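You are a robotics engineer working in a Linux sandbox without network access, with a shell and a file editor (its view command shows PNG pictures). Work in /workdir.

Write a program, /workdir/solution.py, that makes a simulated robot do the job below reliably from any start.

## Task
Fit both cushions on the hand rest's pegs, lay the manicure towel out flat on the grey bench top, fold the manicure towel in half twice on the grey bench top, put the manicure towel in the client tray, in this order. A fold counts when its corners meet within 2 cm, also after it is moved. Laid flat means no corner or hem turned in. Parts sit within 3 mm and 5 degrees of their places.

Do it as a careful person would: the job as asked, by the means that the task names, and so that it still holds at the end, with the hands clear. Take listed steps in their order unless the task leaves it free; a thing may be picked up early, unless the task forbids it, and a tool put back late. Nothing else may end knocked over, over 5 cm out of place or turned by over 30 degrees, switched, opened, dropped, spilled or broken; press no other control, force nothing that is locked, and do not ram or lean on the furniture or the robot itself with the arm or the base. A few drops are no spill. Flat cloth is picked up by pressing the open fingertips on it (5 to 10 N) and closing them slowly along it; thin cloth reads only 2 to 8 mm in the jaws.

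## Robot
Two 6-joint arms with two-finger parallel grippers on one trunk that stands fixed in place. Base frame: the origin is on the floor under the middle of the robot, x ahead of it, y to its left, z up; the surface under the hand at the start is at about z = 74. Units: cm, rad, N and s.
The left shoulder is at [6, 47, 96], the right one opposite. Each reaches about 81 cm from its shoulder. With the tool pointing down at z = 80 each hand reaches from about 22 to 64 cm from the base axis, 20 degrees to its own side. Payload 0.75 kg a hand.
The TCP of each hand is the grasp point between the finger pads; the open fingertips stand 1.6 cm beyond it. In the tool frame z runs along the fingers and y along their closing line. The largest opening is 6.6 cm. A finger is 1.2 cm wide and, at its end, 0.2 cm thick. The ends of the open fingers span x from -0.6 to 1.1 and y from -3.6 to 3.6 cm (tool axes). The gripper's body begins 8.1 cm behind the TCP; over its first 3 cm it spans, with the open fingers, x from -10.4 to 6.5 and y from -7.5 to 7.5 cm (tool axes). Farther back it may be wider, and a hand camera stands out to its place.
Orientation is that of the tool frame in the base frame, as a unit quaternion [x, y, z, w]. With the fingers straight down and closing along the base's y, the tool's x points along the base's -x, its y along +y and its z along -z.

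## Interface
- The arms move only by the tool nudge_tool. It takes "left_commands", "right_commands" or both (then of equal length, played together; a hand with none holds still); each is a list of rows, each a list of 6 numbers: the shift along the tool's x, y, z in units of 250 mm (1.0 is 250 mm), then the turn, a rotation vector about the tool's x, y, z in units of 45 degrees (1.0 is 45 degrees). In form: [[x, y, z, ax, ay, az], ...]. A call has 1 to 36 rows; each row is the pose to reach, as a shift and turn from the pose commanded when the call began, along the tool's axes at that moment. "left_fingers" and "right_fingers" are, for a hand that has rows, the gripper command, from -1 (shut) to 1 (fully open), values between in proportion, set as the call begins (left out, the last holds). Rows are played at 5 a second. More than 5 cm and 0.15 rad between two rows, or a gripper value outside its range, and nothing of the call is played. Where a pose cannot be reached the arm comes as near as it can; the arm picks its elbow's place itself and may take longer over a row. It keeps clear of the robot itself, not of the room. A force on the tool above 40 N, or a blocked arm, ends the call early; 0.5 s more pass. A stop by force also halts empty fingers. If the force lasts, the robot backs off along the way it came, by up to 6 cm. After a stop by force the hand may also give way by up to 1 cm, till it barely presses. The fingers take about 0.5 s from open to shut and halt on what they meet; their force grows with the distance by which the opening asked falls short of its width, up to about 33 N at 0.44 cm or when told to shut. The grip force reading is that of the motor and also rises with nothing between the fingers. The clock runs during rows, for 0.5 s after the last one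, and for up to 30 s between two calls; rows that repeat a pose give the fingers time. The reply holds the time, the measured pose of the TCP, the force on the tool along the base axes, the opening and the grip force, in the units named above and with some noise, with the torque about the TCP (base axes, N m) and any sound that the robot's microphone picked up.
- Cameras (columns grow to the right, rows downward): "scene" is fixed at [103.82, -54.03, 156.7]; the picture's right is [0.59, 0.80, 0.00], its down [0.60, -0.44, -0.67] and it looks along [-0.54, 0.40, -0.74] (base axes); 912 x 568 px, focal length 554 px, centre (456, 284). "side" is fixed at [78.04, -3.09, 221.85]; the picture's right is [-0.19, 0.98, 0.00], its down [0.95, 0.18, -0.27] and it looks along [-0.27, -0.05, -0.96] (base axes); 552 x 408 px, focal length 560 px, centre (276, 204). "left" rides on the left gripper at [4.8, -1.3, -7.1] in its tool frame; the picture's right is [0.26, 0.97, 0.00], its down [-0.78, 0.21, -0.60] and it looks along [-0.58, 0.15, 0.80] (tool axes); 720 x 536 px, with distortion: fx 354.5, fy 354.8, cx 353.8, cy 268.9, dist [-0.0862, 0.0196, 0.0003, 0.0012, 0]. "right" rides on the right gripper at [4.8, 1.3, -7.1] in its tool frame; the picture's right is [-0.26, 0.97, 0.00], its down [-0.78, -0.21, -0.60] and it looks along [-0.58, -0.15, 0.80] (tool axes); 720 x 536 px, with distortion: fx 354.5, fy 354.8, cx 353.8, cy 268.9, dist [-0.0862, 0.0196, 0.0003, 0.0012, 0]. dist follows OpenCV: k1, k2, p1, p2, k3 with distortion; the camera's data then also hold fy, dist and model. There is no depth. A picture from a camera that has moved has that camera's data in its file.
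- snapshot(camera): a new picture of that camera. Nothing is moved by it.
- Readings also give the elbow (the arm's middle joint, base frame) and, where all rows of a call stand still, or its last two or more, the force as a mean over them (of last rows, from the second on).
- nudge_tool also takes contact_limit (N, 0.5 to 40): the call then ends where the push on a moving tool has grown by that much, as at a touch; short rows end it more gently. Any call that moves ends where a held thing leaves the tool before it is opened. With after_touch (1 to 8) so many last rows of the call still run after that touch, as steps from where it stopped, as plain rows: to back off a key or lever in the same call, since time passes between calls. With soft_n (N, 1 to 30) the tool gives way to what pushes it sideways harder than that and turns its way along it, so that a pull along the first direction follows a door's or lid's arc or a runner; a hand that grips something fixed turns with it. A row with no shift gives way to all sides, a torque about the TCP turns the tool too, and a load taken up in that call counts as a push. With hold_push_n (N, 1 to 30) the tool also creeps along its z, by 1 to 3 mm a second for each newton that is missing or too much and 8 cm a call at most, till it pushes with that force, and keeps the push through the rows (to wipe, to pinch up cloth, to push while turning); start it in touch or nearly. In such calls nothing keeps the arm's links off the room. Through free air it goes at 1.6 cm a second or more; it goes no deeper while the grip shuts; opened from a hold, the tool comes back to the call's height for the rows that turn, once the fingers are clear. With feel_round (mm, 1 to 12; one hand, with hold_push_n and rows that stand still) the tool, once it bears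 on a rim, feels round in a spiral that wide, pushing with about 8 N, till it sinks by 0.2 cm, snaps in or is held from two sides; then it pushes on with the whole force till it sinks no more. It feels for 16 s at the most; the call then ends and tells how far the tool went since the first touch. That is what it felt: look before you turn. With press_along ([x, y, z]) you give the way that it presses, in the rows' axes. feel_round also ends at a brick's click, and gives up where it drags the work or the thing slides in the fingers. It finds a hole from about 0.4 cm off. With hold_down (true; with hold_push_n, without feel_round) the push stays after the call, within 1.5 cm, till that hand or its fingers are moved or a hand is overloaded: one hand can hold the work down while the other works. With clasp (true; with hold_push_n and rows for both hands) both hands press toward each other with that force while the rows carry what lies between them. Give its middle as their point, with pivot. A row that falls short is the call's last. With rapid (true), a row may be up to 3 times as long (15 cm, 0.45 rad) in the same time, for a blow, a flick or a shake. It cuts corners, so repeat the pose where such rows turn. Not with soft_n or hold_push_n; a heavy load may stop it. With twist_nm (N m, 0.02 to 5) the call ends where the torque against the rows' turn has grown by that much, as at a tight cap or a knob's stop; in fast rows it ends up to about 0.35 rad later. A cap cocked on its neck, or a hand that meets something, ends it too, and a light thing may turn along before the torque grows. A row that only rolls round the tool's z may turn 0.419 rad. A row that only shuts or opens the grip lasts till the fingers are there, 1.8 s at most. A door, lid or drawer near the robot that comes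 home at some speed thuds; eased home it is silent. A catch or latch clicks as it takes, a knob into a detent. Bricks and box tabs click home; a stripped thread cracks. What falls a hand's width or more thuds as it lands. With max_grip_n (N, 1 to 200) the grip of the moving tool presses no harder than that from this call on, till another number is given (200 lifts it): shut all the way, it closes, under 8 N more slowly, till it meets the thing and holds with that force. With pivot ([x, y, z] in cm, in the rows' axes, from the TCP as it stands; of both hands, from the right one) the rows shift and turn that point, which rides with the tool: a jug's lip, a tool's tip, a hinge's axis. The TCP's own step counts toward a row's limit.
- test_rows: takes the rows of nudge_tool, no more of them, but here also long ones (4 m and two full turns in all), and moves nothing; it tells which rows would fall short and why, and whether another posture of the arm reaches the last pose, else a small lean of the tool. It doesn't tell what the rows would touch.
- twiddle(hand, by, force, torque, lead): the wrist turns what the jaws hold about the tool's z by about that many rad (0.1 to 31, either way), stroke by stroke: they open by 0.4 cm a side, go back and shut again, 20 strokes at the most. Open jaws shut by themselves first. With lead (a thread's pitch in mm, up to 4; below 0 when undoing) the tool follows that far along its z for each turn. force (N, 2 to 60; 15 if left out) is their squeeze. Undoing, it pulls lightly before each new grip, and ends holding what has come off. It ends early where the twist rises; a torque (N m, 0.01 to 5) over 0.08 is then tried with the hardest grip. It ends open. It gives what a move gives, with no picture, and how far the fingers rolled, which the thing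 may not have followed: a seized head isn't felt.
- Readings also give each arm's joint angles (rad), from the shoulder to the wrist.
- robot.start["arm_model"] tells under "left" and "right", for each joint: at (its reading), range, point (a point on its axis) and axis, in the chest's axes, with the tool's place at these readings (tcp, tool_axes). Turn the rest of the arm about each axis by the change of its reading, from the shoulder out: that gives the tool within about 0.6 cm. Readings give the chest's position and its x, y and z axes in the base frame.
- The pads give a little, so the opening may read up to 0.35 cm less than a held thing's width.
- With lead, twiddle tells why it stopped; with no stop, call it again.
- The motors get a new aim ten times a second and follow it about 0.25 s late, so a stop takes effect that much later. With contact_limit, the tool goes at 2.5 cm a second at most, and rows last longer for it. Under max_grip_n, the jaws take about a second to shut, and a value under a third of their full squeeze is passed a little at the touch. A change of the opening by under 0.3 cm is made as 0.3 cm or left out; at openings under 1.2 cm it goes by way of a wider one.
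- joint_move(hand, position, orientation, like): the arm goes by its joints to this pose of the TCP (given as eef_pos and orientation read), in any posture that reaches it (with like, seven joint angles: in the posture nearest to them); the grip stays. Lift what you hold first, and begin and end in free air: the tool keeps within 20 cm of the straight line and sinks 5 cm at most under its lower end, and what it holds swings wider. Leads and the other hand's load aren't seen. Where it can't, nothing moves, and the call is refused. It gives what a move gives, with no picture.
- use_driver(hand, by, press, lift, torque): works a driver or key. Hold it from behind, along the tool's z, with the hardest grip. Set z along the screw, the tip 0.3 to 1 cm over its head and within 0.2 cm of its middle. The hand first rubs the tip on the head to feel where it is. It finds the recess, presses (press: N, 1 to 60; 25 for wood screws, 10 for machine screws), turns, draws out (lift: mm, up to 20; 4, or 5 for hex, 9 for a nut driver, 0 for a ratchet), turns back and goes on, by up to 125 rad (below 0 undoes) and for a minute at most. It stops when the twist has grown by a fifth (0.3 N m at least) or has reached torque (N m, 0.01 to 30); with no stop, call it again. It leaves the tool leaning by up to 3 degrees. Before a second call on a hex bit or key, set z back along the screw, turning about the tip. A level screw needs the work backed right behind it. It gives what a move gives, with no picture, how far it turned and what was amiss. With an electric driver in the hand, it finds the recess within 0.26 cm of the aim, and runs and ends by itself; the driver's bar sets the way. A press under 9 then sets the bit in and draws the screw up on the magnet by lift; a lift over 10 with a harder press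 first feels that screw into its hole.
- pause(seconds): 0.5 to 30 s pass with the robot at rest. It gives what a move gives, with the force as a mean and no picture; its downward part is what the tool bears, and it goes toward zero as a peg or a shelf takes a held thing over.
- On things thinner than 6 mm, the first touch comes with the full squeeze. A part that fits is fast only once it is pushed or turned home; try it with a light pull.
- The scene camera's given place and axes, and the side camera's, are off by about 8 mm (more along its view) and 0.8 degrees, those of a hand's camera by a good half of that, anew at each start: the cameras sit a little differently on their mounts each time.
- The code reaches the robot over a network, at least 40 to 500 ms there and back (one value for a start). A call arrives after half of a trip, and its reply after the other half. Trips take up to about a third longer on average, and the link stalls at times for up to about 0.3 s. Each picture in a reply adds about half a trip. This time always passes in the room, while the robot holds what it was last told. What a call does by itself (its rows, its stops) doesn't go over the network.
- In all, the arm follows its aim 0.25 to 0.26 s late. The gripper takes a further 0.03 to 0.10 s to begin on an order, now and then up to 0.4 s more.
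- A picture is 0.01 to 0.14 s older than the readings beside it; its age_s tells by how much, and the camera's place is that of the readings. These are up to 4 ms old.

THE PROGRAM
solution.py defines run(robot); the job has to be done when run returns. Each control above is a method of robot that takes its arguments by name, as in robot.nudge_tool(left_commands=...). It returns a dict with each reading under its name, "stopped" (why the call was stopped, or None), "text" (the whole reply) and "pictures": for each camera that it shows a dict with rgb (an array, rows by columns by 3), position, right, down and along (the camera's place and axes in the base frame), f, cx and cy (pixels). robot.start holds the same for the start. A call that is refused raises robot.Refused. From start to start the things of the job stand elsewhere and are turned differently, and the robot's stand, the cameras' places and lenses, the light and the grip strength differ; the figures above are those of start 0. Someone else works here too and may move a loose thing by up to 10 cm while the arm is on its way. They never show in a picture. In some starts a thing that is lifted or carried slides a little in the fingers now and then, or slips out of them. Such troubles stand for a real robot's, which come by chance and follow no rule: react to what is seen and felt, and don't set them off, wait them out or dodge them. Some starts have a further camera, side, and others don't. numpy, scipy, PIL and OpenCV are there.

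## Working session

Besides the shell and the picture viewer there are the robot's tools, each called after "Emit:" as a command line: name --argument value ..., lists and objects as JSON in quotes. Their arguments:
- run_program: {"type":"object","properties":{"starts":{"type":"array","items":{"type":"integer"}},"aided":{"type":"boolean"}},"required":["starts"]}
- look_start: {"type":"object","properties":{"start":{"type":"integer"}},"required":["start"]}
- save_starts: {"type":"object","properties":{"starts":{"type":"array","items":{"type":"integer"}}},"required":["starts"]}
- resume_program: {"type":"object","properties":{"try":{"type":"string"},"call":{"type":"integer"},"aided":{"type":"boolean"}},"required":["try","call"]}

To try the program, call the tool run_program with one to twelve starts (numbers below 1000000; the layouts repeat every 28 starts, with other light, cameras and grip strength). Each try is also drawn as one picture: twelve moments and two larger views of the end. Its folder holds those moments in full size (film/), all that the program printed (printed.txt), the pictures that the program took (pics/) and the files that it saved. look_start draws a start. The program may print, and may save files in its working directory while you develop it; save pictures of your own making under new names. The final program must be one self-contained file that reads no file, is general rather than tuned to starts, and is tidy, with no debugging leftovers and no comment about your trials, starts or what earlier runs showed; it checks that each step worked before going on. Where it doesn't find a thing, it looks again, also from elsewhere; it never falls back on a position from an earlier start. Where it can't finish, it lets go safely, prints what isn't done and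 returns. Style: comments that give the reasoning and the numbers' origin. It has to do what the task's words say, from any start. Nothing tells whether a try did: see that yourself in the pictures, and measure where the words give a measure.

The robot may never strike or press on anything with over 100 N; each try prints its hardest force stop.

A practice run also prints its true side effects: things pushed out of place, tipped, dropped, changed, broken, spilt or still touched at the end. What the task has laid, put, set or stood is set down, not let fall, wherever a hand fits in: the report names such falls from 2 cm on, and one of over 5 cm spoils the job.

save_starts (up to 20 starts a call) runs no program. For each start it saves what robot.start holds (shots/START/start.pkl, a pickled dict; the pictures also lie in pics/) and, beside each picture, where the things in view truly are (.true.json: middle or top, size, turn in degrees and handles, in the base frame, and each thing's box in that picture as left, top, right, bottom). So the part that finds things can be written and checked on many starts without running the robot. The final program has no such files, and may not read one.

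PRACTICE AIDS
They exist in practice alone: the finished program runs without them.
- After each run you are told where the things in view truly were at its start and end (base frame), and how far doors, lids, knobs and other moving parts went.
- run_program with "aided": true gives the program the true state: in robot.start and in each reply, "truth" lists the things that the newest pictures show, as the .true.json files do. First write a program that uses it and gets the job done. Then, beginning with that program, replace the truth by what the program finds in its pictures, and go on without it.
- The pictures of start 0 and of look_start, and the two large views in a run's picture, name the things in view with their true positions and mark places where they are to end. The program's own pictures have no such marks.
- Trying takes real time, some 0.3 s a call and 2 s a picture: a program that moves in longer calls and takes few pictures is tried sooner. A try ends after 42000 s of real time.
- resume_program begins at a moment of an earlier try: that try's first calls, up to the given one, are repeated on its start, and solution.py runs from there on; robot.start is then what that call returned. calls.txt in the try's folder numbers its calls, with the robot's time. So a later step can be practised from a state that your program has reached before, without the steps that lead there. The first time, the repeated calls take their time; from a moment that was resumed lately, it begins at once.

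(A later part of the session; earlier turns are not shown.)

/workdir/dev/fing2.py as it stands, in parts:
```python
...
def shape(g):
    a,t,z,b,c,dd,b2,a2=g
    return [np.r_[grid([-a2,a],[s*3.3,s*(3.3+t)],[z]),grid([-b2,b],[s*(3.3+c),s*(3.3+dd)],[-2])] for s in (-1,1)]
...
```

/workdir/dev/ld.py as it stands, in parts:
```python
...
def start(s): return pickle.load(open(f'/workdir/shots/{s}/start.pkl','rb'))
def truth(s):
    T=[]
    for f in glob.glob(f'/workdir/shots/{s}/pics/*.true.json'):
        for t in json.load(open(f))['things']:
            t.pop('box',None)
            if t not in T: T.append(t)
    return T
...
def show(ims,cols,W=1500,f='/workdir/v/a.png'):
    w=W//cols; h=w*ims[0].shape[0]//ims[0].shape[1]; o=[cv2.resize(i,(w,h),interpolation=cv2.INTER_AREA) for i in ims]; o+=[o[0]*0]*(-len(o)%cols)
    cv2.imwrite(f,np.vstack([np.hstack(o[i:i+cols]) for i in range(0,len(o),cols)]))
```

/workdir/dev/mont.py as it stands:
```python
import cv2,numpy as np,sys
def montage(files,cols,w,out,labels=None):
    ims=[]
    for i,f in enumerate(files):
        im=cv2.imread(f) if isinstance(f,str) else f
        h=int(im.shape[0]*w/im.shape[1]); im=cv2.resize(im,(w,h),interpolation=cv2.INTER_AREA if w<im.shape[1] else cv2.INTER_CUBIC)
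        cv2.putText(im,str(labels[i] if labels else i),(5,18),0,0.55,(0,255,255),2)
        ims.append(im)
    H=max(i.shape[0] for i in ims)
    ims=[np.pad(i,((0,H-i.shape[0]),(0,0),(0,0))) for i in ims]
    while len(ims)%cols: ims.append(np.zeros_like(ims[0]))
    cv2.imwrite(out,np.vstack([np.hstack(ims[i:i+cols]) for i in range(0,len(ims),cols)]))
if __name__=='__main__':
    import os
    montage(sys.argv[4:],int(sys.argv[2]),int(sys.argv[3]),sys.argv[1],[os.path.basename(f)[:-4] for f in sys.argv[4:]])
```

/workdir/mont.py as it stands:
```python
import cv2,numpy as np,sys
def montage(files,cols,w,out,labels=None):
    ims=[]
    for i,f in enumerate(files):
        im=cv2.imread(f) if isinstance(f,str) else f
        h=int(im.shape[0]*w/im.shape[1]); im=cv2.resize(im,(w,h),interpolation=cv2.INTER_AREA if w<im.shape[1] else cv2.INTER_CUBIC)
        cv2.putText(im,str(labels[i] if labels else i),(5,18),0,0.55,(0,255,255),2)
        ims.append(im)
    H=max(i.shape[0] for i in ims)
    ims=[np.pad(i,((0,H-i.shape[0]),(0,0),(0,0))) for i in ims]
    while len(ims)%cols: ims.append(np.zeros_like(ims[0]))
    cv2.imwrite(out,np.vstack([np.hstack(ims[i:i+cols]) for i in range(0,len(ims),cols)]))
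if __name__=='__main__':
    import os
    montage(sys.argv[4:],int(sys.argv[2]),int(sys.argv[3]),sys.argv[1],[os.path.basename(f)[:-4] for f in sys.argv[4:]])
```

```bash
cd /workdir; ls runs | tr '\n' ' '; for r in 014 015 016 017 018 019 020 021 022 023 024; do for d in runs/${r}_*; do echo "== $d $(ls $d/pics | wc -l)"; cat $d/log.txt $d/printed.txt 2>/dev/null | grep -v "^  " | cut -c1-170 | head -14; done; done | head -150
```

```text
003_start0 004_start0 005_start12 005_start2 005_start9 006_start0 006_start21 006_start4 007_start0 007_start21 007_start4 008_start0 008_start1 008_start10 008_start12 008_start2 008_start20 008_start25 008_start3 008_start5 008_start6 008_start7 008_start9 009_start0 009_start3 010_start0 011_start0 011_start1 011_start10 011_start25 011_start3 011_start7 012_start0 012_start7 013_start20 013_start5 013_start7 014_start5 015_start5 016_start5 017_start5 018_start5 019_start5 020_start5 021_start5 022_start5 023_start5 024_start5 025_start5 026_start5 027_start5 028_start5 029_start5 030_start5 031_start5 032_start5 033_start5 034_start5 035_start5 036_start5 037_start5 038_start5 039_start5 040_start5 041_start5 042_start5 043_start5 044_start5 045_start5 046_start5 047_start5 048_start5 049_start5 050_start5 051_start5 052_start5 053_start5 054_start5 055_start5 056_start5 057_start5 058_start5 059_start5 060_start5 061_start5 062_start5 063_start5 064_start5 065_start5 066_start5 067_start5 068_start5 069_start5 070_start5 == runs/014_start5 46
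start n 115 corners [[51.1, 1.2, 74.1], [40.4, -8.0, 74.5], [57.4, -20.4, 74.1], [57.5, -4.6, 75.6]] open 0.27 top 80.8 jaws [6.6, 6.6] tips [29.89 35.9  98.32] [ 30.2  -
in heap [ 51.33 -10.13  74.91] [-11.4  15.6   8.3]
jaws 0.4
hang n 122 corners [[40.5, -10.7, 105.7], [32.2, -6.3, 115.1], [38.7, -18.6, 109.4], [46.6, -16.8, 111.7]] open 0.14 top 126.6 jaws [0.4, 6.6] tips [ 39.55 -11.69 122.43]
trailed n 124 corners [[31.8, 36.6, 74.6], [30.7, 34.1, 78.8], [35.2, 19.7, 74.1], [42.8, 24.3, 74.2]] open 0.21 top 84.4 jaws [0.37, 6.6] tips [40.18 35.05 76.29] [ 30.3
d 15.841696307276294 [36.36 19.68]
tip [36.19 18.78] -115.15103889183564
hang n 142 corners [[36.8, -7.5, 76.1], [44.9, -14.1, 98.0], [38.5, -11.9, 123.5], [37.7, -19.4, 85.9]] open 0.13 top 123.5 jaws [0.22, 6.6] tips [ 39.92 -12.26 121.59] [
trailed n 144 corners [[35.9, -3.3, 75.0], [32.9, 13.2, 78.4], [41.1, 34.3, 77.1], [38.9, 2.2, 74.7]] open 0.38 top 78.4 jaws [0.22, 6.6] tips [39.95 35.1  75.86] [ 30.4 
d 38.63137406665251 [36.25 -3.35]
tip [37.17 -4.24] -84.66705494441197
hang n 162 corners [[38.7, -11.4, 123.8], [38.8, -7.3, 85.2], [38.5, -10.0, 75.5], [48.7, -13.9, 99.6]] open 0.11 top 123.8 jaws [0.15, 6.6] tips [ 39.64 -11.53 122.51] [
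trailed n 164 corners [[40.9, 34.5, 76.4], [36.6, -0.2, 74.5], [40.3, -8.4, 74.1], [43.0, 26.2, 74.1]] open 0.42 top 77.7 jaws [0.15, 6.6] tips [40.15 34.97 75.84] [ 30.3
d 42.62883021195136 [41.47 -7.64]
== runs/015_start5 34
let go n 181 corners [[40.6, 34.7, 76.4], [37.0, -0.3, 74.5], [39.4, -8.0, 75.0], [42.7, 26.1, 74.1]] open 0.4 top 77.6 jaws [0.13, 4.05] tips [39.87 35.08 75.58] [40.77 
tip [40.38 -7.81] -107.64519855260042
both n 192 corners [[40.6, 34.7, 76.3], [37.8, -0.8, 74.8], [39.7, -8.2, 75.6], [42.5, 25.9, 74.1]] open 0.37 top 77.8 jaws [0.15, 0.24] tips [39.91 35.12 75.53] [40.74 -
span 41.53184313266967
M hang n 196 corners [[55.5, 16.9, 100.6], [54.0, -18.8, 97.4], [53.0, -24.2, 99.4], [53.8, 4.0, 77.3]] open 0.2 top 100.8 jaws [0.15, 0.24] tips [55.12 17.65 99.71] [ 55
M laid n 198 corners [[34.1, 16.7, 76.4], [31.8, -17.7, 74.5], [31.4, -24.8, 76.2], [51.5, 5.7, 74.1]] open 0.49 top 77.2 jaws [0.15, 0.24] tips [33.67 17.7  75.69] [ 33.
left free n 202 corners [[32.3, 20.1, 76.8], [31.8, -17.7, 74.5], [31.4, -24.8, 76.2], [51.5, 5.7, 74.1]] open 0.49 top 77.0 jaws [4.05, 0.24] tips [33.37 17.85 83.71] [ 
tip [53.76  4.  ] -7.439279418963553
adjacent n 213 corners [[34.0, 20.3, 76.8], [31.7, -17.7, 74.5], [31.3, -24.8, 76.2], [51.8, 4.3, 74.1]] open 0.5 top 76.8 jaws [0.0, 0.24] tips [52.3   4.36 75.95] [ 33.
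span 33.770746117095776
sheet n 218 corners [[41.8, -9.0, 75.7], [58.2, -21.7, 81.3], [56.3, -19.2, 103.8], [66.7, -12.9, 74.1]] open 0.21 top 105.1 jaws [0.0, 0.24] tips [ 58.93  13.78 104.66] 
laid n 220 corners [[38.9, -8.1, 75.8], [56.5, -22.4, 74.3], [31.2, -19.1, 75.0], [64.9, -13.4, 74.1]] open 0.28 top 80.0 jaws [0.0, 0.24] tips [33.83 13.79 75.09] [ 33.7
open n 222 corners [[38.9, -8.1, 75.9], [56.5, -22.3, 74.3], [32.3, -18.5, 74.1], [64.9, -13.4, 74.1]] open 0.29 top 79.9 jaws [4.0, 4.05] tips [33.87 13.88 75.11] [ 33.7
free n 226 corners [[38.9, -8.1, 75.9], [56.5, -22.3, 74.3], [32.3, -18.5, 74.1], [64.9, -13.4, 74.1]] open 0.29 top 79.9 jaws [6.6, 6.6] tips [30.08 35.71 98.45] [ 29.9 
== runs/016_start5 28
shaken n 199 corners [[48.4, 17.1, 110.9], [44.1, -13.0, 88.6], [45.7, -24.4, 109.5], [41.6, 4.0, 89.1]] open 0.21 top 110.9 jaws [0.15, 0.24] tips [ 47.87  18.04 110.03]
slack and shaken n 203 corners [[48.7, 16.9, 111.3], [46.7, -12.9, 88.5], [45.8, -24.0, 110.1], [45.5, 4.4, 88.0]] open 0.15 top 111.5 jaws [0.15, 0.24] tips [ 48.16  17.
M laid n 205 corners [[33.7, 16.8, 76.8], [54.1, -11.3, 74.1], [31.8, -24.5, 76.3], [49.3, 5.1, 74.1]] open 0.56 top 76.8 jaws [0.15, 0.24] tips [33.44 17.57 75.88] [ 33.
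left free n 209 corners [[32.3, 20.7, 76.7], [54.0, -11.4, 74.1], [31.6, -24.6, 76.3], [49.3, 5.1, 74.1]] open 0.56 top 76.7 jaws [4.05, 0.24] tips [33.2  17.58 83.7 ] [ 
tip [52.97  3.02] -7.784164694210238
adjacent n 219 corners [[33.8, 20.8, 76.7], [53.8, -11.8, 74.1], [31.4, -24.7, 76.3], [49.4, 4.1, 74.1]] open 0.56 top 76.7 jaws [0.0, 0.24] tips [50.74  3.47 75.96] [ 33
span 31.988745930013465
sheet n 224 corners [[46.1, -10.0, 75.8], [57.4, -22.9, 85.9], [56.1, -19.8, 107.8], [62.8, -20.6, 76.3]] open 0.13 top 109.3 jaws [0.0, 0.24] tips [ 58.97  14.56 108.32]
laid n 226 corners [[45.8, -7.6, 75.9], [57.5, -22.8, 74.4], [31.1, -20.0, 75.1], [61.6, -20.6, 74.1]] open 0.3 top 80.5 jaws [0.0, 0.24] tips [33.66 14.2  75.38] [ 33.76
open n 228 corners [[45.8, -7.6, 75.9], [57.4, -22.8, 74.4], [32.3, -20.4, 74.1], [61.6, -20.6, 74.1]] open 0.31 top 80.4 jaws [4.0, 4.05] tips [33.66 14.19 75.37] [ 33.7
free n 232 corners [[45.8, -7.6, 75.9], [57.4, -22.8, 74.4], [32.3, -20.4, 74.1], [61.6, -20.6, 74.1]] open 0.31 top 80.4 jaws [6.6, 6.6] tips [30.01 35.93 98.17] [ 29.89
== runs/017_start5 24
M laid n 207 corners [[34.0, 16.8, 76.6], [54.1, -11.7, 74.1], [31.9, -24.9, 76.1], [54.0, 5.8, 74.2]] open 0.57 top 76.9 jaws [0.15, 0.24] tips [33.75 17.63 75.72] [ 33.
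left free n 211 corners [[32.5, 20.4, 76.6], [54.1, -11.8, 74.1], [31.9, -24.9, 76.1], [54.0, 5.8, 74.2]] open 0.57 top 76.9 jaws [4.05, 0.24] tips [33.52 17.8  83.62] [ 
tip [54.72  5.55] 9.508725987186532
pose -11.789831324228814 40.000000000000014
adjacent n 222 corners [[34.7, 20.7, 76.7], [54.1, -12.0, 74.1], [31.7, -24.9, 76.2], [53.0, 5.8, 75.6]] open 0.53 top 76.9 jaws [0.22, 0.24] tips [52.49  5.01 76.13] [ 3
span 34.35228804661522
sheet n 227 corners [[53.7, 15.0, 85.4], [59.8, 0.8, 96.7], [56.1, -18.8, 107.4], [59.1, 14.3, 107.6]] open 0.17 top 109.5 jaws [0.22, 0.26] tips [ 58.57  13.68 108.36] [
laid n 231 corners [[51.2, 14.6, 74.1], [45.8, 0.8, 74.1], [32.4, -19.1, 74.9], [34.8, 15.6, 75.1]] open 0.36 top 79.1 jaws [0.22, 0.46] tips [34.41 14.44 75.91] [ 34.46 
open n 233 corners [[50.9, 15.0, 74.1], [44.9, 2.2, 74.1], [33.6, -18.8, 74.1], [35.0, 16.7, 74.6]] open 0.39 top 78.8 jaws [4.0, 4.05] tips [34.38 15.7  75.23] [ 34.15 -
free n 237 corners [[50.9, 15.0, 74.1], [44.6, 2.3, 74.1], [35.1, -19.8, 74.1], [35.0, 16.7, 74.6]] open 0.42 top 77.1 jaws [6.6, 6.6] tips [30.2  35.77 98.26] [ 29.9  -3
== runs/018_start5 38
shaken n 230 corners [[36.8, 12.3, 88.1], [44.4, -0.6, 97.8], [42.8, -22.4, 110.4], [45.6, 12.5, 108.9]] open 0.18 top 111.9 jaws [0.22, 0.31] tips [ 44.8   12.51 109.77]
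laid n 234 corners [[33.2, 11.2, 76.8], [45.0, -3.2, 74.1], [46.0, -23.4, 77.2], [48.3, 12.4, 76.5]] open 0.26 top 79.5 jaws [0.22, 0.24] tips [47.61 12.06 77.5 ] [ 47.73
free n 239 corners [[33.0, 12.2, 76.8], [44.9, -2.0, 74.4], [48.9, -21.0, 74.1], [48.4, 15.7, 74.1]] open 0.33 top 77.9 jaws [6.6, 6.6] tips [30.   35.83 98.61] [ 30.13 -
edge 29.25
tray [ 44.21 -34.88   1.61] 95 [0.02 0.08]
tray [ 43.88 -38.08   1.59] 93 [0.01 0.01]
slid n 255 corners [[33.0, 12.2, 76.8], [44.9, -2.0, 74.4], [48.9, -21.0, 74.1], [48.4, 15.7, 74.1]] open 0.33 top 77.9 jaws [6.6, 6.6] tips [30.12 36.02 97.73] [ 30.29 -
tip [35.57 12.06] 140.76369091182502
pose left -39.32186620238732 4.999999999999992
tip [47.61 -6.75] -63.20436565937536
pose right -264.0792233538565 25.000000000000004
near corners n 275 corners [[32.8, 12.7, 78.0], [43.3, -1.5, 74.2], [45.5, -21.4, 74.1], [49.0, 15.4, 74.1]] open 0.33 top 78.6 jaws [0.26, 0.0] tips [37.17 10.83 76.96] 
span 18.526760594382868
sheet n 279 corners [[40.9, 13.6, 111.0], [51.1, 16.0, 79.2], [46.2, 1.9, 74.1], [48.5, 16.4, 89.0]] open 0.11 top 112.0 jaws [0.26, 0.0] tips [ 44.91  11.99 110.32] [ 44
== runs/019_start5 10
vertical n 230 corners [[41.0, 12.6, 89.4], [44.1, -0.5, 99.7], [42.8, -22.4, 112.2], [45.6, 12.5, 111.0]] open 0.14 top 114.1 jaws [0.22, 0.31] tips [ 44.8   12.59 111.7
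big x n 232 corners [[46.1, 13.1, 89.0], [50.2, -0.4, 99.1], [48.5, -22.5, 111.1], [51.5, 12.3, 110.6]] open 0.15 top 113.0 jaws [0.22, 0.31] tips [ 50.4   12.53 111.26] 
slack vertical n 236 corners [[41.5, 13.9, 89.9], [44.5, -0.6, 100.3], [42.6, -22.6, 112.3], [45.7, 11.8, 111.5]] open 0.15 top 113.6 jaws [0.22, 0.26] tips [ 44.9   11.9
slack x n 240 corners [[40.9, 13.8, 89.0], [44.1, 0.0, 100.2], [42.3, -22.3, 111.7], [45.2, 12.2, 110.7]] open 0.15 top 112.8 jaws [0.22, 0.26] tips [ 44.33  12.28 111.59
== runs/020_start5 22
 unpinch right [ 33.5  -23.06  75.06] 4.38 [-4.8  2.7 11.5]
right free n 213 corners [[33.9, 16.9, 76.4], [54.1, -11.7, 74.1], [32.0, -26.2, 74.9], [54.0, 5.8, 74.2]] open 0.59 top 76.4 jaws [0.15, 4.49] tips [33.56 17.73 75.56] [
tip [ 54.33 -11.95] -13.263871835380145
pose right -12.864358661568033 25.000000000000004
adjacent n 223 corners [[33.8, 16.9, 76.2], [55.0, -10.9, 74.1], [32.9, -26.1, 74.3], [53.9, 5.8, 74.2]] open 0.6 top 76.4 jaws [0.15, 0.0] tips [33.46 17.78 75.38] [ 52.
span 35.19408652473219
sheet n 226 corners [[45.2, 10.8, 110.9], [54.4, 7.8, 74.1], [32.8, -6.9, 74.3], [51.5, 10.5, 84.4]] open 0.23 top 110.9 jaws [0.15, 0.0] tips [ 45.    11.77 109.86] [ 45
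shaken n 228 corners [[45.3, 10.9, 111.0], [51.5, 15.0, 74.1], [34.4, -5.2, 74.4], [51.2, 9.0, 84.5]] open 0.18 top 111.0 jaws [0.15, 0.0] tips [ 45.22  11.82 109.9 ] [ 4
laid n 233 corners [[34.2, 10.9, 75.5], [50.6, 14.9, 74.1], [34.3, -4.3, 74.1], [56.8, 15.4, 74.6]] open 0.24 top 79.5 jaws [0.15, 0.0] tips [33.9  11.66 74.57] [ 33.7  -
 unpinch left [33.62 11.51 74.42] 4.44 [-0.1 -0.9  9.8]
 unpinch right [ 33.92 -23.12  74.33] 4.36 [ 1.7 -5.3 11.4]
free n 252 corners [[33.6, 11.7, 74.6], [50.6, 14.9, 74.1], [34.3, -4.4, 74.1], [56.4, 15.4, 74.1]] open 0.24 top 79.2 jaws [6.56, 6.56] tips [29.94 36.05 97.7 ] [ 30.19 
== runs/021_start5 24
tray [ 44.6  -35.64   1.64] 94 [0.02 0.07]
right free n 221 corners [[33.8, 16.9, 76.2], [54.1, -11.7, 74.1], [32.4, -26.4, 74.2], [54.0, 5.8, 74.2]] open 0.6 top 76.2 jaws [0.15, 4.51] tips [33.47 17.76 75.41] [ 
tip [ 54.29 -12.  ] -14.431427726129323
pose right -12.242382326276044 20.00000000000001
tip [ 54.93 -10.92] -11.374667075731702
pose right -11.437137412583851 25.000000000000004
adjacent n 240 corners [[33.8, 16.9, 76.1], [54.5, -10.2, 76.3], [35.4, -26.9, 74.1], [53.9, 5.7, 74.2]] open 0.58 top 76.3 jaws [0.15, 0.22] tips [33.43 17.8  75.28] [ 5
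span 33.89356513993581
sheet n 243 corners [[45.3, 10.5, 110.9], [46.5, -19.9, 110.5], [48.0, -26.8, 87.0], [45.1, 11.2, 83.5]] open 0.11 top 111.3 jaws [0.15, 0.22] tips [ 45.04  11.52 109.98]
shaken n 245 corners [[45.4, 10.4, 110.8], [46.4, -20.0, 110.5], [54.3, -26.2, 89.0], [47.9, 11.1, 83.5]] open 0.22 top 111.3 jaws [0.15, 0.22] tips [ 45.21  11.38 109.83
laid n 250 corners [[34.4, 10.6, 75.3], [35.9, -19.7, 74.7], [57.8, -26.1, 74.7], [58.2, 13.2, 74.2]] open 0.91 top 75.8 jaws [0.15, 0.22] tips [33.9  11.53 74.69] [ 34.3
 unpinch left [34.03 11.69 74.33] 4.42 [ 5.1 -4.8 10.6]
 unpinch right [ 33.94 -22.52  74.49] 4.49 [ 0.9 -1.9 12.6]
free n 262 corners [[30.4, 12.1, 76.1], [30.8, -24.4, 76.3], [57.4, -26.1, 74.7], [57.3, 13.3, 74.2]] open 0.97 top 76.3 jaws [6.58, 6.6] tips [30.11 35.91 98.3 ] [ 30.02
== runs/022_start5 24
pose left -87.41521495470606 0.0
pose right -269.5016921726786 4.999999999999992
mid pinched n 275 corners [[32.6, 13.1, 75.8], [33.6, -25.4, 76.2], [56.0, -26.3, 74.6], [55.4, 13.4, 74.2]] open 0.87 top 78.0 jaws [0.29, 0.31] tips [44.4  11.76 76.56]
hang n 278 corners [[42.0, 12.9, 79.6], [41.9, -25.3, 80.6], [45.7, -25.9, 79.8], [43.8, 13.3, 79.4]] open 0.11 top 93.4 jaws [0.29, 0.31] tips [44.06 12.39 91.6 ] [ 44. 
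laid n 283 corners [[45.0, 13.8, 74.2], [44.0, -23.7, 74.1], [46.1, -25.9, 74.7], [45.4, 13.7, 74.2]] open 0.48 top 76.2 jaws [0.29, 0.29] tips [33.84 12.16 74.56] [ 33.9
fold 1 n 288 corners [[45.9, 13.2, 74.1], [44.9, -23.1, 74.1], [47.2, -25.2, 74.8], [46.3, 13.1, 74.2]] open 0.51 top 75.4 jaws [6.6, 6.6] tips [30.08 35.89 98.35] [ 30.0
pose right 0.8622531257910566 4.999999999999992
centre pinched n 296 corners [[45.2, 11.9, 74.2], [44.5, -20.9, 74.1], [46.6, -22.9, 74.8], [45.7, 10.9, 74.2]] open 0.43 top 78.6 jaws [6.6, 0.33] tips [30.   36.   98.3
hang 2 n 299 corners [[43.1, -4.2, 79.7], [42.9, -4.7, 81.1], [47.9, -6.5, 81.0], [41.6, -3.6, 81.4]] open 0.08 top 100.3 jaws [6.6, 0.33] tips [29.98 36.02 98.4 ] [39.83
laid 2 n 305 corners [[46.4, -1.7, 74.6], [46.9, -3.3, 75.7], [52.2, -5.4, 74.2], [46.5, -3.1, 74.7]] open 0.28 top 78.1 jaws [6.6, 0.44] tips [29.96 36.05 98.46] [ 43.17
fold 2 n 310 corners [[46.3, -1.7, 74.6], [46.9, -3.2, 75.7], [52.2, -5.3, 74.2], [46.4, -3.0, 74.7]] open 0.3 top 77.5 jaws [6.6, 6.6] tips [30.1  35.88 97.67] [ 30.16 -
== runs/023_start5 14
pose right 19.02531561097564 40.000000000000014
pose left -18.28394372955883 25.000000000000004
1 pinched n 275 corners [[29.9, 9.9, 75.9], [35.4, -26.0, 76.1], [61.9, -21.2, 74.6], [56.9, 12.6, 74.2]] open 0.9 top 76.5 jaws [0.0, 0.2] tips [32.97 -5.95 75.84] [56.3
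1 hang n 278 corners [[46.7, 10.0, 76.1], [49.5, -22.4, 76.2], [66.6, -5.8, 80.4], [63.6, -5.8, 78.9]] open 0.41 top 96.4 jaws [0.0, 0.2] tips [32.36 -5.98 96.52] [56.33 
1 turned n 281 corners [[64.6, -1.4, 76.0], [48.8, -20.1, 76.2], [59.7, -22.5, 79.6], [60.9, -22.7, 78.7]] open 0.28 top 97.0 jaws [0.0, 0.2] tips [62.25  5.74 96.46] [ 6
1 laid n 284 corners [[61.9, -12.5, 76.7], [42.6, -18.5, 75.3], [50.0, -19.2, 75.6], [50.8, -20.3, 74.1]] open 0.31 top 79.2 jaws [0.0, 0.2] tips [33.64  5.61 74.67] [ 33
1 folded n 289 corners [[62.3, -12.3, 76.6], [42.6, -18.4, 75.1], [50.1, -19.2, 75.6], [50.9, -20.3, 74.1]] open 0.31 top 78.9 jaws [6.6, 6.6] tips [30.07 35.83 98.37] [ 
pose right -1.0860345144010495 4.999999999999992
Traceback (most recent call last):
<run_path>.Failed: the towel is out of reach

EXC Failed('the towel is out of reach')
== runs/024_start5 68
left hd -18 lean 30 bias 0 op 4.0 | roll 0.0 -0.6 -0.7 | jaws 0.26 tip [ 0.21 -0.43  0.74] dy -0.16 drawn L,R [1.8 0.8] tq 0.29
left hd -18 lean 30 bias 2 op 4.0 | roll 1.7 1.6 1.6 | jaws 0.22 tip [ 0.13 -0.14  0.81] dy -0.11 drawn L,R [0.1 1.4] tq 0.05
left hd -18 lean 30 bias -2 op 4.0 | roll -1.7 -2.5 -3.2 | jaws 0.29 tip [ 0.32 -0.46  0.8 ] dy -0.21 drawn L,R [1.6 0. ] tq 0.43
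left hd -18 lean 30 bias 4 op 4.0 | roll 4.4 2.9 2.8 | jaws 0.22 tip [ 0.44 -0.51  0.83] dy -0.14 drawn L,R [-0.  1.] tq 0.12
left hd -18 lean 30 bias -4 op 4.0 | roll -4.0 -4.3 -4.6 | jaws 0.24 tip [ 0.13 -0.32  0.92] dy -0.10 drawn L,R [1.4 0.3] tq 0.46
left hd 2 lean 0 bias 0 op 4.0 | roll -0.1 -0.6 -0.8 | jaws 0.22 tip [ 0.31 -0.27  0.35] dy -0.13 drawn L,R [3. 0.] tq 0.36
left hd 2 lean 2 bias 2 op 4.0 | roll 1.7 1.4 1.2 | jaws 0.22 tip [ 0.18 -0.22  0.42] dy -0.12 drawn L,R [ 2.6 -0.1] tq 0.11
left hd 2 lean 2 bias -2 op 4.0 | roll -2.5 -2.1 -2.6 | jaws 0.70 tip [-0.    0.01  0.41] dy -0.18 drawn L,R [1.4 0. ] tq 0.32
right hd 20 lean 40 bias 0 op 4.0 | roll -0.2 0.1 0.7 | jaws 0.26 tip [0.52 0.35 0.79] dy 0.16 drawn L,R [1. 4.] tq -0.26
right hd 20 lean 40 bias 2 op 4.0 | roll 1.7 2.3 2.5 | jaws 0.24 tip [0.39 0.48 0.86] dy 0.13 drawn L,R [0.5 0.2] tq -0.35
right hd 20 lean 40 bias -2 op 4.0 | roll -2.1 -1.2 -1.4 | jaws 0.26 tip [0.33 0.27 0.75] dy 0.24 drawn L,R [0.8 0.3] tq -0.06
right hd 20 lean 40 bias 4 op 4.0 | roll 3.5 4.3 4.6 | jaws 0.20 tip [0.61 0.62 0.94] dy 0.17 drawn L,R [0.3 1.5] tq -0.39
right hd 20 lean 40 bias -4 op 4.0 | roll -3.8 -3.3 -3.3 | jaws 0.20 tip [0.49 0.45 0.82] dy 0.04 drawn L,R [ 2.3 -0.6] tq -0.01
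right hd 1 lean 0 bias 0 op 4.0 | roll 0.5 0.5 0.8 | jaws 0.18 tip [0.12 0.16 0.41] dy 0.16 drawn L,R [-0.4  1.6] tq -0.20
```

```bash
cd /workdir; ls runs/017_start5/pics/*.png runs/021_start5/pics/*.png runs/016_start5/pics/*.png | xargs -n1 basename | tr '\n' ' '; cat > dev/c4.py <<'P'
from ld import *
import sys
fs=sys.argv[2:]
show([cv2.imread('/workdir/runs/'+f) for f in fs],int(sys.argv[1]))
P
./crop.sh 017_start5 5; cp v/a.png v/b.png; ./crop.sh 021_start5 5
```

```text
232_scene.png 235_scene.png 239_scene.png 241_scene.png 242_side.png 245_scene.png 247_left.png 254_left.png 255_scene.png 260_scene.png 262_scene.png 264_scene.png 268_scene.png 269_side.png 242_scene.png 246_scene.png 247_side.png 250_scene.png 253_left.png 260_left.png 261_scene.png 266_scene.png 270_scene.png 272_scene.png 276_scene.png 277_side.png 247_scene.png 250_scene.png 253_right.png 262_scene.png 264_right.png 275_right.png 282_scene.png 285_scene.png 287_scene.png 292_scene.png 304_scene.png 305_side.png 
```

View /workdir/v/b.png

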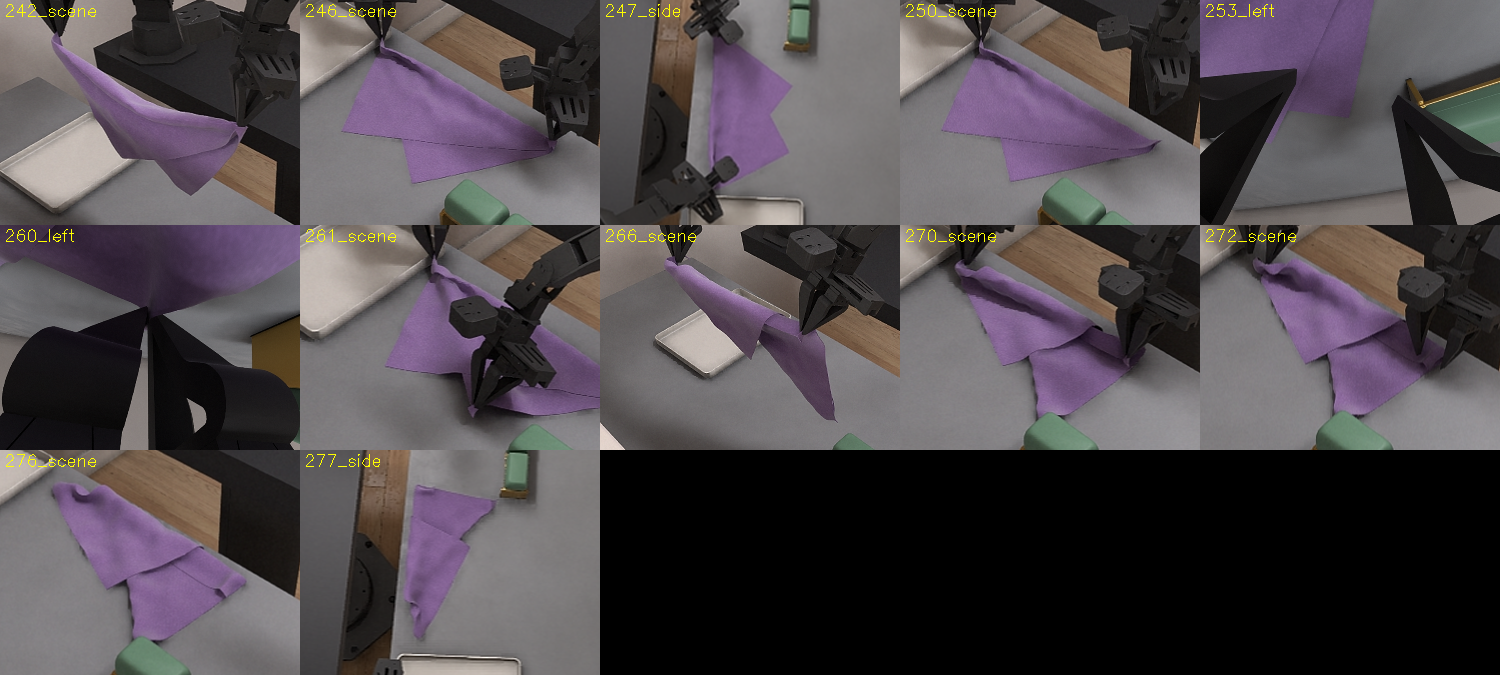

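View /workdir/v/a.png

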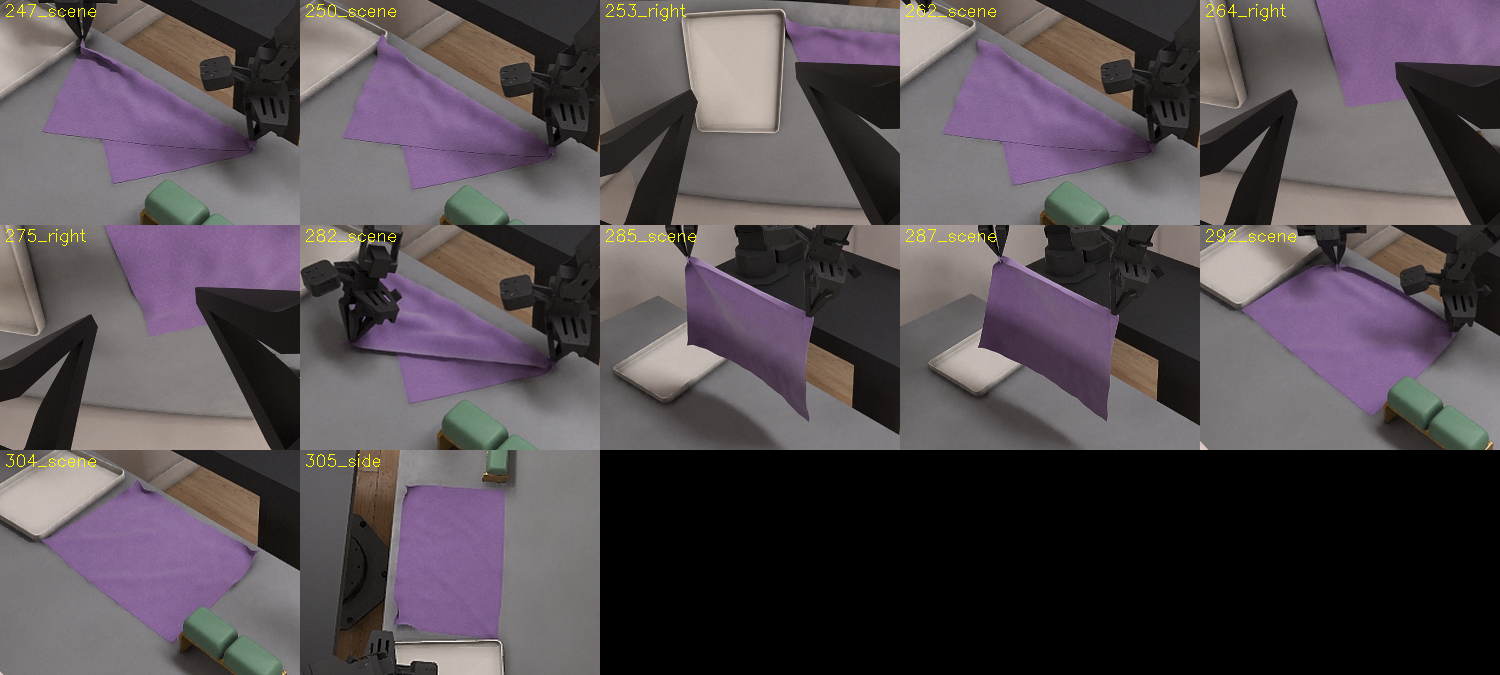

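```bash
cd /workdir/dev; cat > c5.py <<'P'
from ld import *
for s in range(28):
    T={t['name']:t for t in truth(s)}
    r=T['hand rest']; t=T.get('client tray') or T['tray']; tc=np.array(t.get('centre',t.get('top'))[:2]); x0=r['centre'][0]-25; w=T['manicure towel']; st=start(s)
    b=T['grey bench top']
    print(s,'x0',x0,'rest',r['centre'][1],r['yaw'],'tray',tc-[x0,0],(t['yaw']+90+90)%180-90,'towel',np.array(w['centre'][:2]),np.round(w['size'][:2]) if 'size' in w else '',w['lies_open'],'bench',b.get('top')[:2],b.get('size'),b.get('yaw'),list(st['pictures'])[-1:], [k for k in T if k not in('hand rest','client tray','tray','manicure towel','cushion','grey bench top')])
P
python3 c5.py
```

```text
0 x0 34.0 rest 24.5 -90.0 tray [ 16.3 -44. ] -8.0 towel [46.2 -9.8]  0.23 bench [63.0, -10.0] [128.0, 58.0] -90.0 ['side'] []
1 x0 24.0 rest 19.5 -90.0 tray [ 29.2 -54.3] 20.0 towel [ 41.  -19.2]  0.25 bench [53.0, -15.0] [128.0, 58.0] -90.0 ['side'] []
2 x0 29.0 rest 24.5 -90.0 tray [ 30.  -42.1] -2.0 towel [ 42.  -11.8]  0.26 bench [58.0, -10.0] [128.0, 58.0] -90.0 ['side'] []
3 x0 24.0 rest 19.5 -90.0 tray [ 23.4 -48.6] 18.0 towel [ 45.5 -15.5]  0.27 bench [53.0, -15.0] [128.0, 58.0] -90.0 ['side'] []
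4 x0 29.0 rest 14.5 -90.0 tray [ 19.9 -59.7] 16.0 towel [ 41.4 -17.4]  0.24 bench [58.0, -20.0] [128.0, 58.0] -90.0 ['side'] []
5 x0 29.0 rest 24.5 -90.0 tray [ 15.2 -34.8] 2.0 towel [51.1 -9.8]  0.27 bench [58.0, -10.0] [128.0, 58.0] -90.0 ['side'] []
6 x0 29.0 rest 29.5 -90.0 tray [ 29.2 -34.3] 27.0 towel [53.3 -9.3]  0.26 bench [58.0, -5.0] [128.0, 58.0] -90.0 ['side'] []
7 x0 19.0 rest 24.5 -90.0 tray [ 29.5 -47.3] -3.0 towel [ 37.4 -17.9]  0.26 bench [48.0, -10.0] [128.0, 58.0] -90.0 ['side'] []
8 x0 24.0 rest 29.5 -90.0 tray [ 28.7 -36.5] -15.0 towel [45.  -3.1]  0.25 bench [53.0, -5.0] [128.0, 58.0] -90.0 ['side'] []
9 x0 19.0 rest 24.5 -90.0 tray [ 26.5 -39.9] -10.0 towel [ 42.6 -10.1]  0.25 bench [48.0, -10.0] [128.0, 58.0] -90.0 ['side'] []
10 x0 24.0 rest 29.5 -90.0 tray [ 27.6 -31.2] -4.0 towel [40.9 -7.5]  0.25 bench [53.0, -5.0] [128.0, 58.0] -90.0 ['side'] []
11 x0 24.0 rest 29.5 -90.0 tray [ 19.2 -33.8] 9.0 towel [47.3 -8.2]  0.25 bench [53.0, -5.0] [128.0, 58.0] -90.0 ['side'] []
12 x0 24.0 rest 29.5 -90.0 tray [ 22.4 -34.3] -13.0 towel [37.2 -9.5]  0.23 bench [53.0, -5.0] [128.0, 58.0] -90.0 ['side'] []
13 x0 29.0 rest 24.5 -90.0 tray [ 20.7 -41.4] 5.0 towel [51.5 -9.2]  0.29 bench [58.0, -10.0] [128.0, 58.0] -90.0 ['side'] []
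14 x0 14.0 rest 29.5 -90.0 tray [ 27.3 -44.5] 10.0 towel [34.5 -4.7]  0.23 bench [43.0, -5.0] [128.0, 58.0] -90.0 ['side'] []
15 x0 29.0 rest 19.5 -90.0 tray [ 21.9 -52.1] -9.0 towel [ 50.1 -12.1]  0.24 bench [58.0, -15.0] [128.0, 58.0] -90.0 ['side'] []
16 x0 24.0 rest 29.5 -90.0 tray [ 28.5 -40.5] -9.0 towel [49.5 -3.2]  0.27 bench [53.0, -5.0] [128.0, 58.0] -90.0 ['side'] []
17 x0 29.0 rest 24.5 -90.0 tray [ 19.6 -38.6] -11.0 towel [ 52.7 -11.7]  0.25 bench [58.0, -10.0] [128.0, 58.0] -90.0 ['side'] []
18 x0 29.0 rest 24.5 -90.0 tray [ 17.7 -46.9] 18.0 towel [ 42.3 -13.4]  0.27 bench [58.0, -10.0] [128.0, 58.0] -90.0 ['side'] []
19 x0 24.0 rest 24.5 -90.0 tray [ 27.6 -36.5] 2.0 towel [37.9 -9.3]  0.25 bench [53.0, -10.0] [128.0, 58.0] -90.0 ['side'] []
20 x0 24.0 rest 24.5 -90.0 tray [ 29.7 -35.9] 4.0 towel [ 40.  -16.9]  0.24 bench [53.0, -10.0] [128.0, 58.0] -90.0 ['side'] []
21 x0 29.0 rest 24.5 -90.0 tray [ 23.5 -45.1] -15.0 towel [ 45.2 -11.3]  0.23 bench [58.0, -10.0] [128.0, 58.0] -90.0 ['side'] []
22 x0 24.0 rest 19.5 -90.0 tray [ 23.6 -45.9] -10.0 towel [ 38.3 -12.5]  0.27 bench [53.0, -15.0] [128.0, 58.0] -90.0 ['side'] []
23 x0 24.0 rest 19.5 -90.0 tray [ 20.7 -44.3] 6.0 towel [ 40.9 -21.6]  0.25 bench [53.0, -15.0] [128.0, 58.0] -90.0 ['side'] []
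24 x0 24.0 rest 29.5 -90.0 tray [ 24.4 -40. ] 16.0 towel [49.6 -4.5]  0.28 bench [53.0, -5.0] [128.0, 58.0] -90.0 ['side'] []
25 x0 24.0 rest 29.5 -90.0 tray [ 22.9 -34.2] 28.0 towel [ 41.4 -10. ]  0.23 bench [53.0, -5.0] [128.0, 58.0] -90.0 ['side'] []
26 x0 29.0 rest 14.5 -90.0 tray [ 19.4 -59.8] 21.0 towel [ 43.2 -20.2]  0.24 bench [58.0, -20.0] [128.0, 58.0] -90.0 ['side'] []
27 x0 24.0 rest 19.5 -90.0 tray [ 15.4 -40.9] 3.0 towel [ 45.3 -17.2]  0.26 bench [53.0, -15.0] [128.0, 58.0] -90.0 ['side'] []
```

```bash
cd /workdir/dev; cat > c6.py <<'P'
from ld import *
ims=[]
for s in range(40):
    st=start(s); P=st['pictures']
    print(s,np.array(P['scene']['position']),round(P['scene']['f']),P['scene']['rgb'].shape[:2],np.array(P['side']['position']) if 'side' in P else None)
    if s%2==0: ims.append(cv2.resize(np.array(P['scene']['rgb'])[...,::-1],(456,300)))
show(ims,5)
P
python3 c6.py
```

```text
0 [103.82 -54.03 156.7 ] 554 (568, 912) [ 78.04  -3.09 221.85]
1 [ 81.15  53.82 160.84] 744 (568, 912) [ 56.37 -26.69 197.96]
2 [ 81.12 -61.52 170.25] 473 (568, 912) [ 68.62   6.65 188.14]
3 [ 81.2  -81.42 156.86] 497 (568, 912) [ 69.41 -20.97 224.86]
4 [ 96.46  43.72 162.48] 695 (568, 912) [ 69.   -28.65 197.31]
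5 [ 91.09  55.18 151.42] 780 (568, 912) [ 39.98 -36.1  221.3 ]
6 [110.74   8.25 171.08] 780 (568, 912) [ 79.74  33.48 222.05]
7 [ 65.27  70.26 143.06] 750 (568, 912) [ 50.89 -15.89 228.73]
8 [ 95.23  30.84 167.69] 780 (568, 912) [ 57.51  15.84 226.39]
9 [ 93.24  89.02 169.67] 780 (568, 912) [ 64.47 -31.39 186.54]
10 [ 85.66  55.72 147.31] 780 (568, 912) [ 65.7  -26.68 181.45]
11 [ 77.66  58.5  148.25] 780 (568, 912) [ 66.09 -13.18 182.79]
12 [ 92.61  34.24 155.97] 780 (568, 912) [ 65.07 -22.02 182.98]
13 [ 39.84  57.28 172.96] 523 (568, 912) [ 78.04  25.39 221.  ]
14 [ 60.05  56.01 176.86] 592 (568, 912) [ 49.71   0.9  198.3 ]
15 [ 49.41  54.02 166.76] 567 (568, 912) [ 71.4   -8.26 190.53]
16 [ 92.5   44.07 163.03] 769 (568, 912) [ 78.29 -20.34 186.22]
17 [ 63.77  79.53 146.29] 670 (568, 912) [ 72.95  -6.99 189.19]
18 [ 95.96 -54.21 167.07] 533 (568, 912) [ 73.19 -41.91 222.57]
19 [ 83.95  38.63 169.81] 780 (568, 912) [ 65.48 -34.61 220.44]
20 [ 94.77 -22.3  170.33] 581 (568, 912) [ 70.57  29.19 214.31]
21 [ 69.66  61.49 146.45] 764 (568, 912) [ 70.16 -35.44 185.35]
22 [ 91.26  50.13 147.46] 780 (568, 912) [ 59.49   1.96 189.66]
23 [105.16  71.14 183.31] 780 (568, 912) [ 64.5   -9.38 191.38]
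24 [ 91.15 -35.19 176.5 ] 531 (568, 912) [ 30.63 -29.39 194.52]
25 [ 95.89 -30.65 173.11] 556 (568, 912) [ 58.88 -41.04 225.05]
26 [ 93.26  60.46 146.59] 744 (568, 912) [ 47.45 -34.23 199.79]
27 [ 87.66  44.7  138.32] 780 (568, 912) [ 55.18  -3.2  181.91]
28 [ 80.05 -58.84 170.82] 487 (568, 912) [ 70.79   3.64 223.12]
29 [ 82.68  54.76 158.87] 743 (568, 912) [ 67.78 -10.67 195.84]
30 [ 82.47  95.34 166.18] 780 (568, 912) [ 58.06 -21.   226.82]
31 [ 43.31  51.22 166.55] 614 (568, 912) [ 82.2   11.59 217.98]
32 [ 78.06  60.54 157.92] 697 (568, 912) [ 45.17  10.21 198.05]
33 [ 65.52 -72.5  153.3 ] 521 (568, 912) [ 44.25   0.16 190.79]
34 [101.47  39.68 167.38] 780 (568, 912) [ 77.42 -24.1  189.18]
35 [ 63.79  40.99 174.36] 767 (568, 912) [ 62.8   -5.01 226.61]
36 [ 79.24 -48.26 175.65] 474 (568, 912) [ 68.12   9.82 225.22]
37 [ 49.03  60.9  167.21] 644 (568, 912) [ 54.02 -12.05 228.02]
38 [ 79.14  34.32 168.66] 780 (568, 912) [ 49.67 -11.71 222.55]
39 [ 97.71   2.32 163.6 ] 780 (568, 912) [ 47.93 -35.01 183.06]
```

View /workdir/v/a.png

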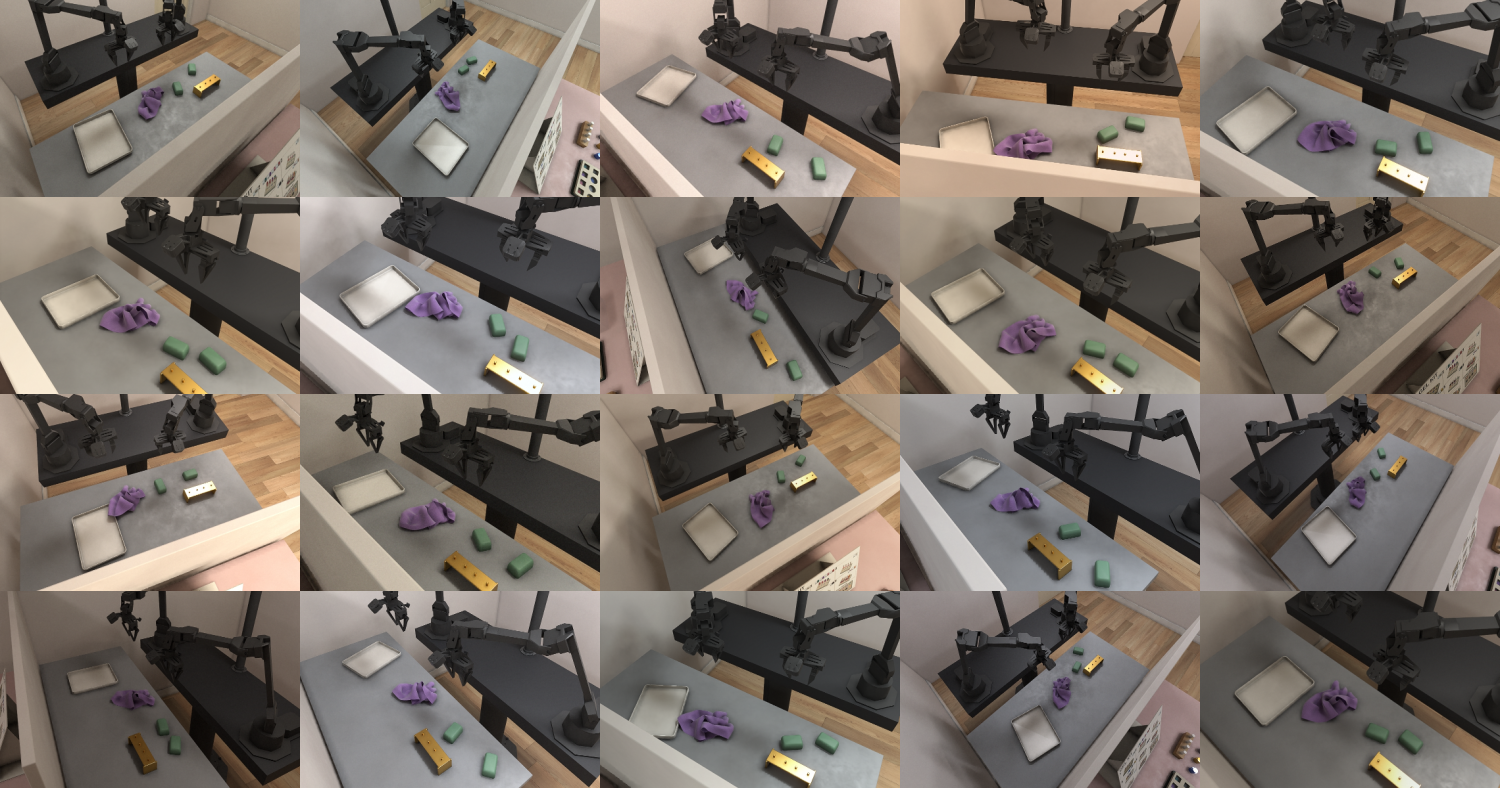

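```bash
cd /workdir; cut -c1-200 runs/037_start5/log.txt | head -12; grep -l "pat(" dev/t*.py; grep -h "pat(" dev/t*.py | head; python3 - <<'P'
import cv2,glob,os,numpy as np
fs=sorted((f for f in glob.glob('runs/037_start5/pics/*.png') if '/000_' not in f),key=lambda f:int(os.path.basename(f).split('_')[0])); print([os.path.basename(f) for f in fs])
a=cv2.imread('runs/021_start5/pics/304_scene.png'); b=cv2.imread('runs/021_start5/pics/292_scene.png'); c=cv2.imread([f for f in fs if 'scene' in f][0])
cv2.imwrite('v/a.png',np.hstack([cv2.resize(i[130:430,250:650],(500,375),interpolation=cv2.INTER_CUBIC) for i in (b,a,c)]))
P
```

```text
start n 263 corners [[30.4, 12.1, 76.1], [30.8, -24.4, 76.3], [57.4, -26.1, 74.7], [57.3, 13.3, 74.2]] open 0.97 top 76.3 jaws [6.58, 6.6] tips [30.11 35.91 98.3 ] [ 30.02 -36.11  98.1 ]
patted n 281 corners [[30.0, 12.8, 74.9], [30.1, -25.0, 74.7], [57.4, -26.1, 74.7], [57.3, 13.3, 74.2]] open 0.98 top 75.1 jaws [0.0, 0.0] tips [31.71 12.01 83.54] [ 31.7  -23.73  84.02]
  press left [ 0.02 -0.01  1.55] [-0.13  0.11  0.38] [ 0.03 -0.05  0.33] roll 0.2
  press right [ 0.02 -0.07  1.39] [0.27 0.24 0.95] [0.39 0.25 0.42] roll -1.1
  shut [0.26, 0.29] [0.26, 0.24] [array([44.18, 11.68, 74.31]), array([ 44.64, -23.85,  74.39])]
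pinched n 295 corners [[31.9, 13.4, 74.8], [32.7, -26.0, 74.9], [56.5, -26.2, 74.9], [55.3, 13.4, 74.2]] open 0.9 top 75.9 jaws [0.26, 0.24] tips [44.18 11.68 74.31] [ 44.64 -23.85  74.39]
hang n 298 corners [[42.2, 13.5, 77.6], [42.4, -25.4, 78.3], [43.3, -26.7, 80.1], [43.5, 12.8, 77.3]] open 0.15 top 91.2 jaws [0.26, 0.24] tips [44.34 12.01 89.75] [ 44.18 -24.02  89.88]
L 11.428963149732212 [ 1.51  2.4  38.91 39.6  40.29 38.23]
start n 301 corners [[53.2, 14.4, 75.5], [49.1, -22.1, 76.0], [53.1, -25.2, 78.3], [54.6, 13.8, 75.9]] open 0.21 top 88.7 jaws [0.26, 0.22] tips [54.42 12.58 87.52] [ 54.69 -22.65  87.63]
laid n 304 corners [[44.4, 14.8, 74.5], [42.6, -22.5, 74.1], [43.9, -25.5, 74.4], [44.5, 14.2, 74.5]] open 0.49 top 76.0 jaws [0.26, 0.22] tips [33.03 12.7  74.53] [ 33.27 -22.75  74.83]
[ 0.61  3.28 37.35 39.7  40.3  36.75] [np.float64(36.52713031561721), np.float64(36.73972143684237)]
fold 1 n 309 corners [[44.6, 14.6, 74.4], [41.4, -22.7, 74.1], [43.0, -25.6, 74.6], [44.7, 14.0, 74.5]] open 0.49 top 76.3 jaws [6.6, 6.56] tips [29.97 35.64 98.22] [ 30.01 -35.81  97.87]
dev/t7a.py
def pat(rig,h,xy,F=8):
['309_scene.png', '310_scene.png', '329_scene.png', '344_scene.png', '347_scene.png', '350_scene.png', '353_scene.png', '358_scene.png', '359_side.png', '374_scene.png', '377_scene.png', '380_scene.png', '384_scene.png', '387_scene.png', '391_scene.png', '392_side.png']
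```

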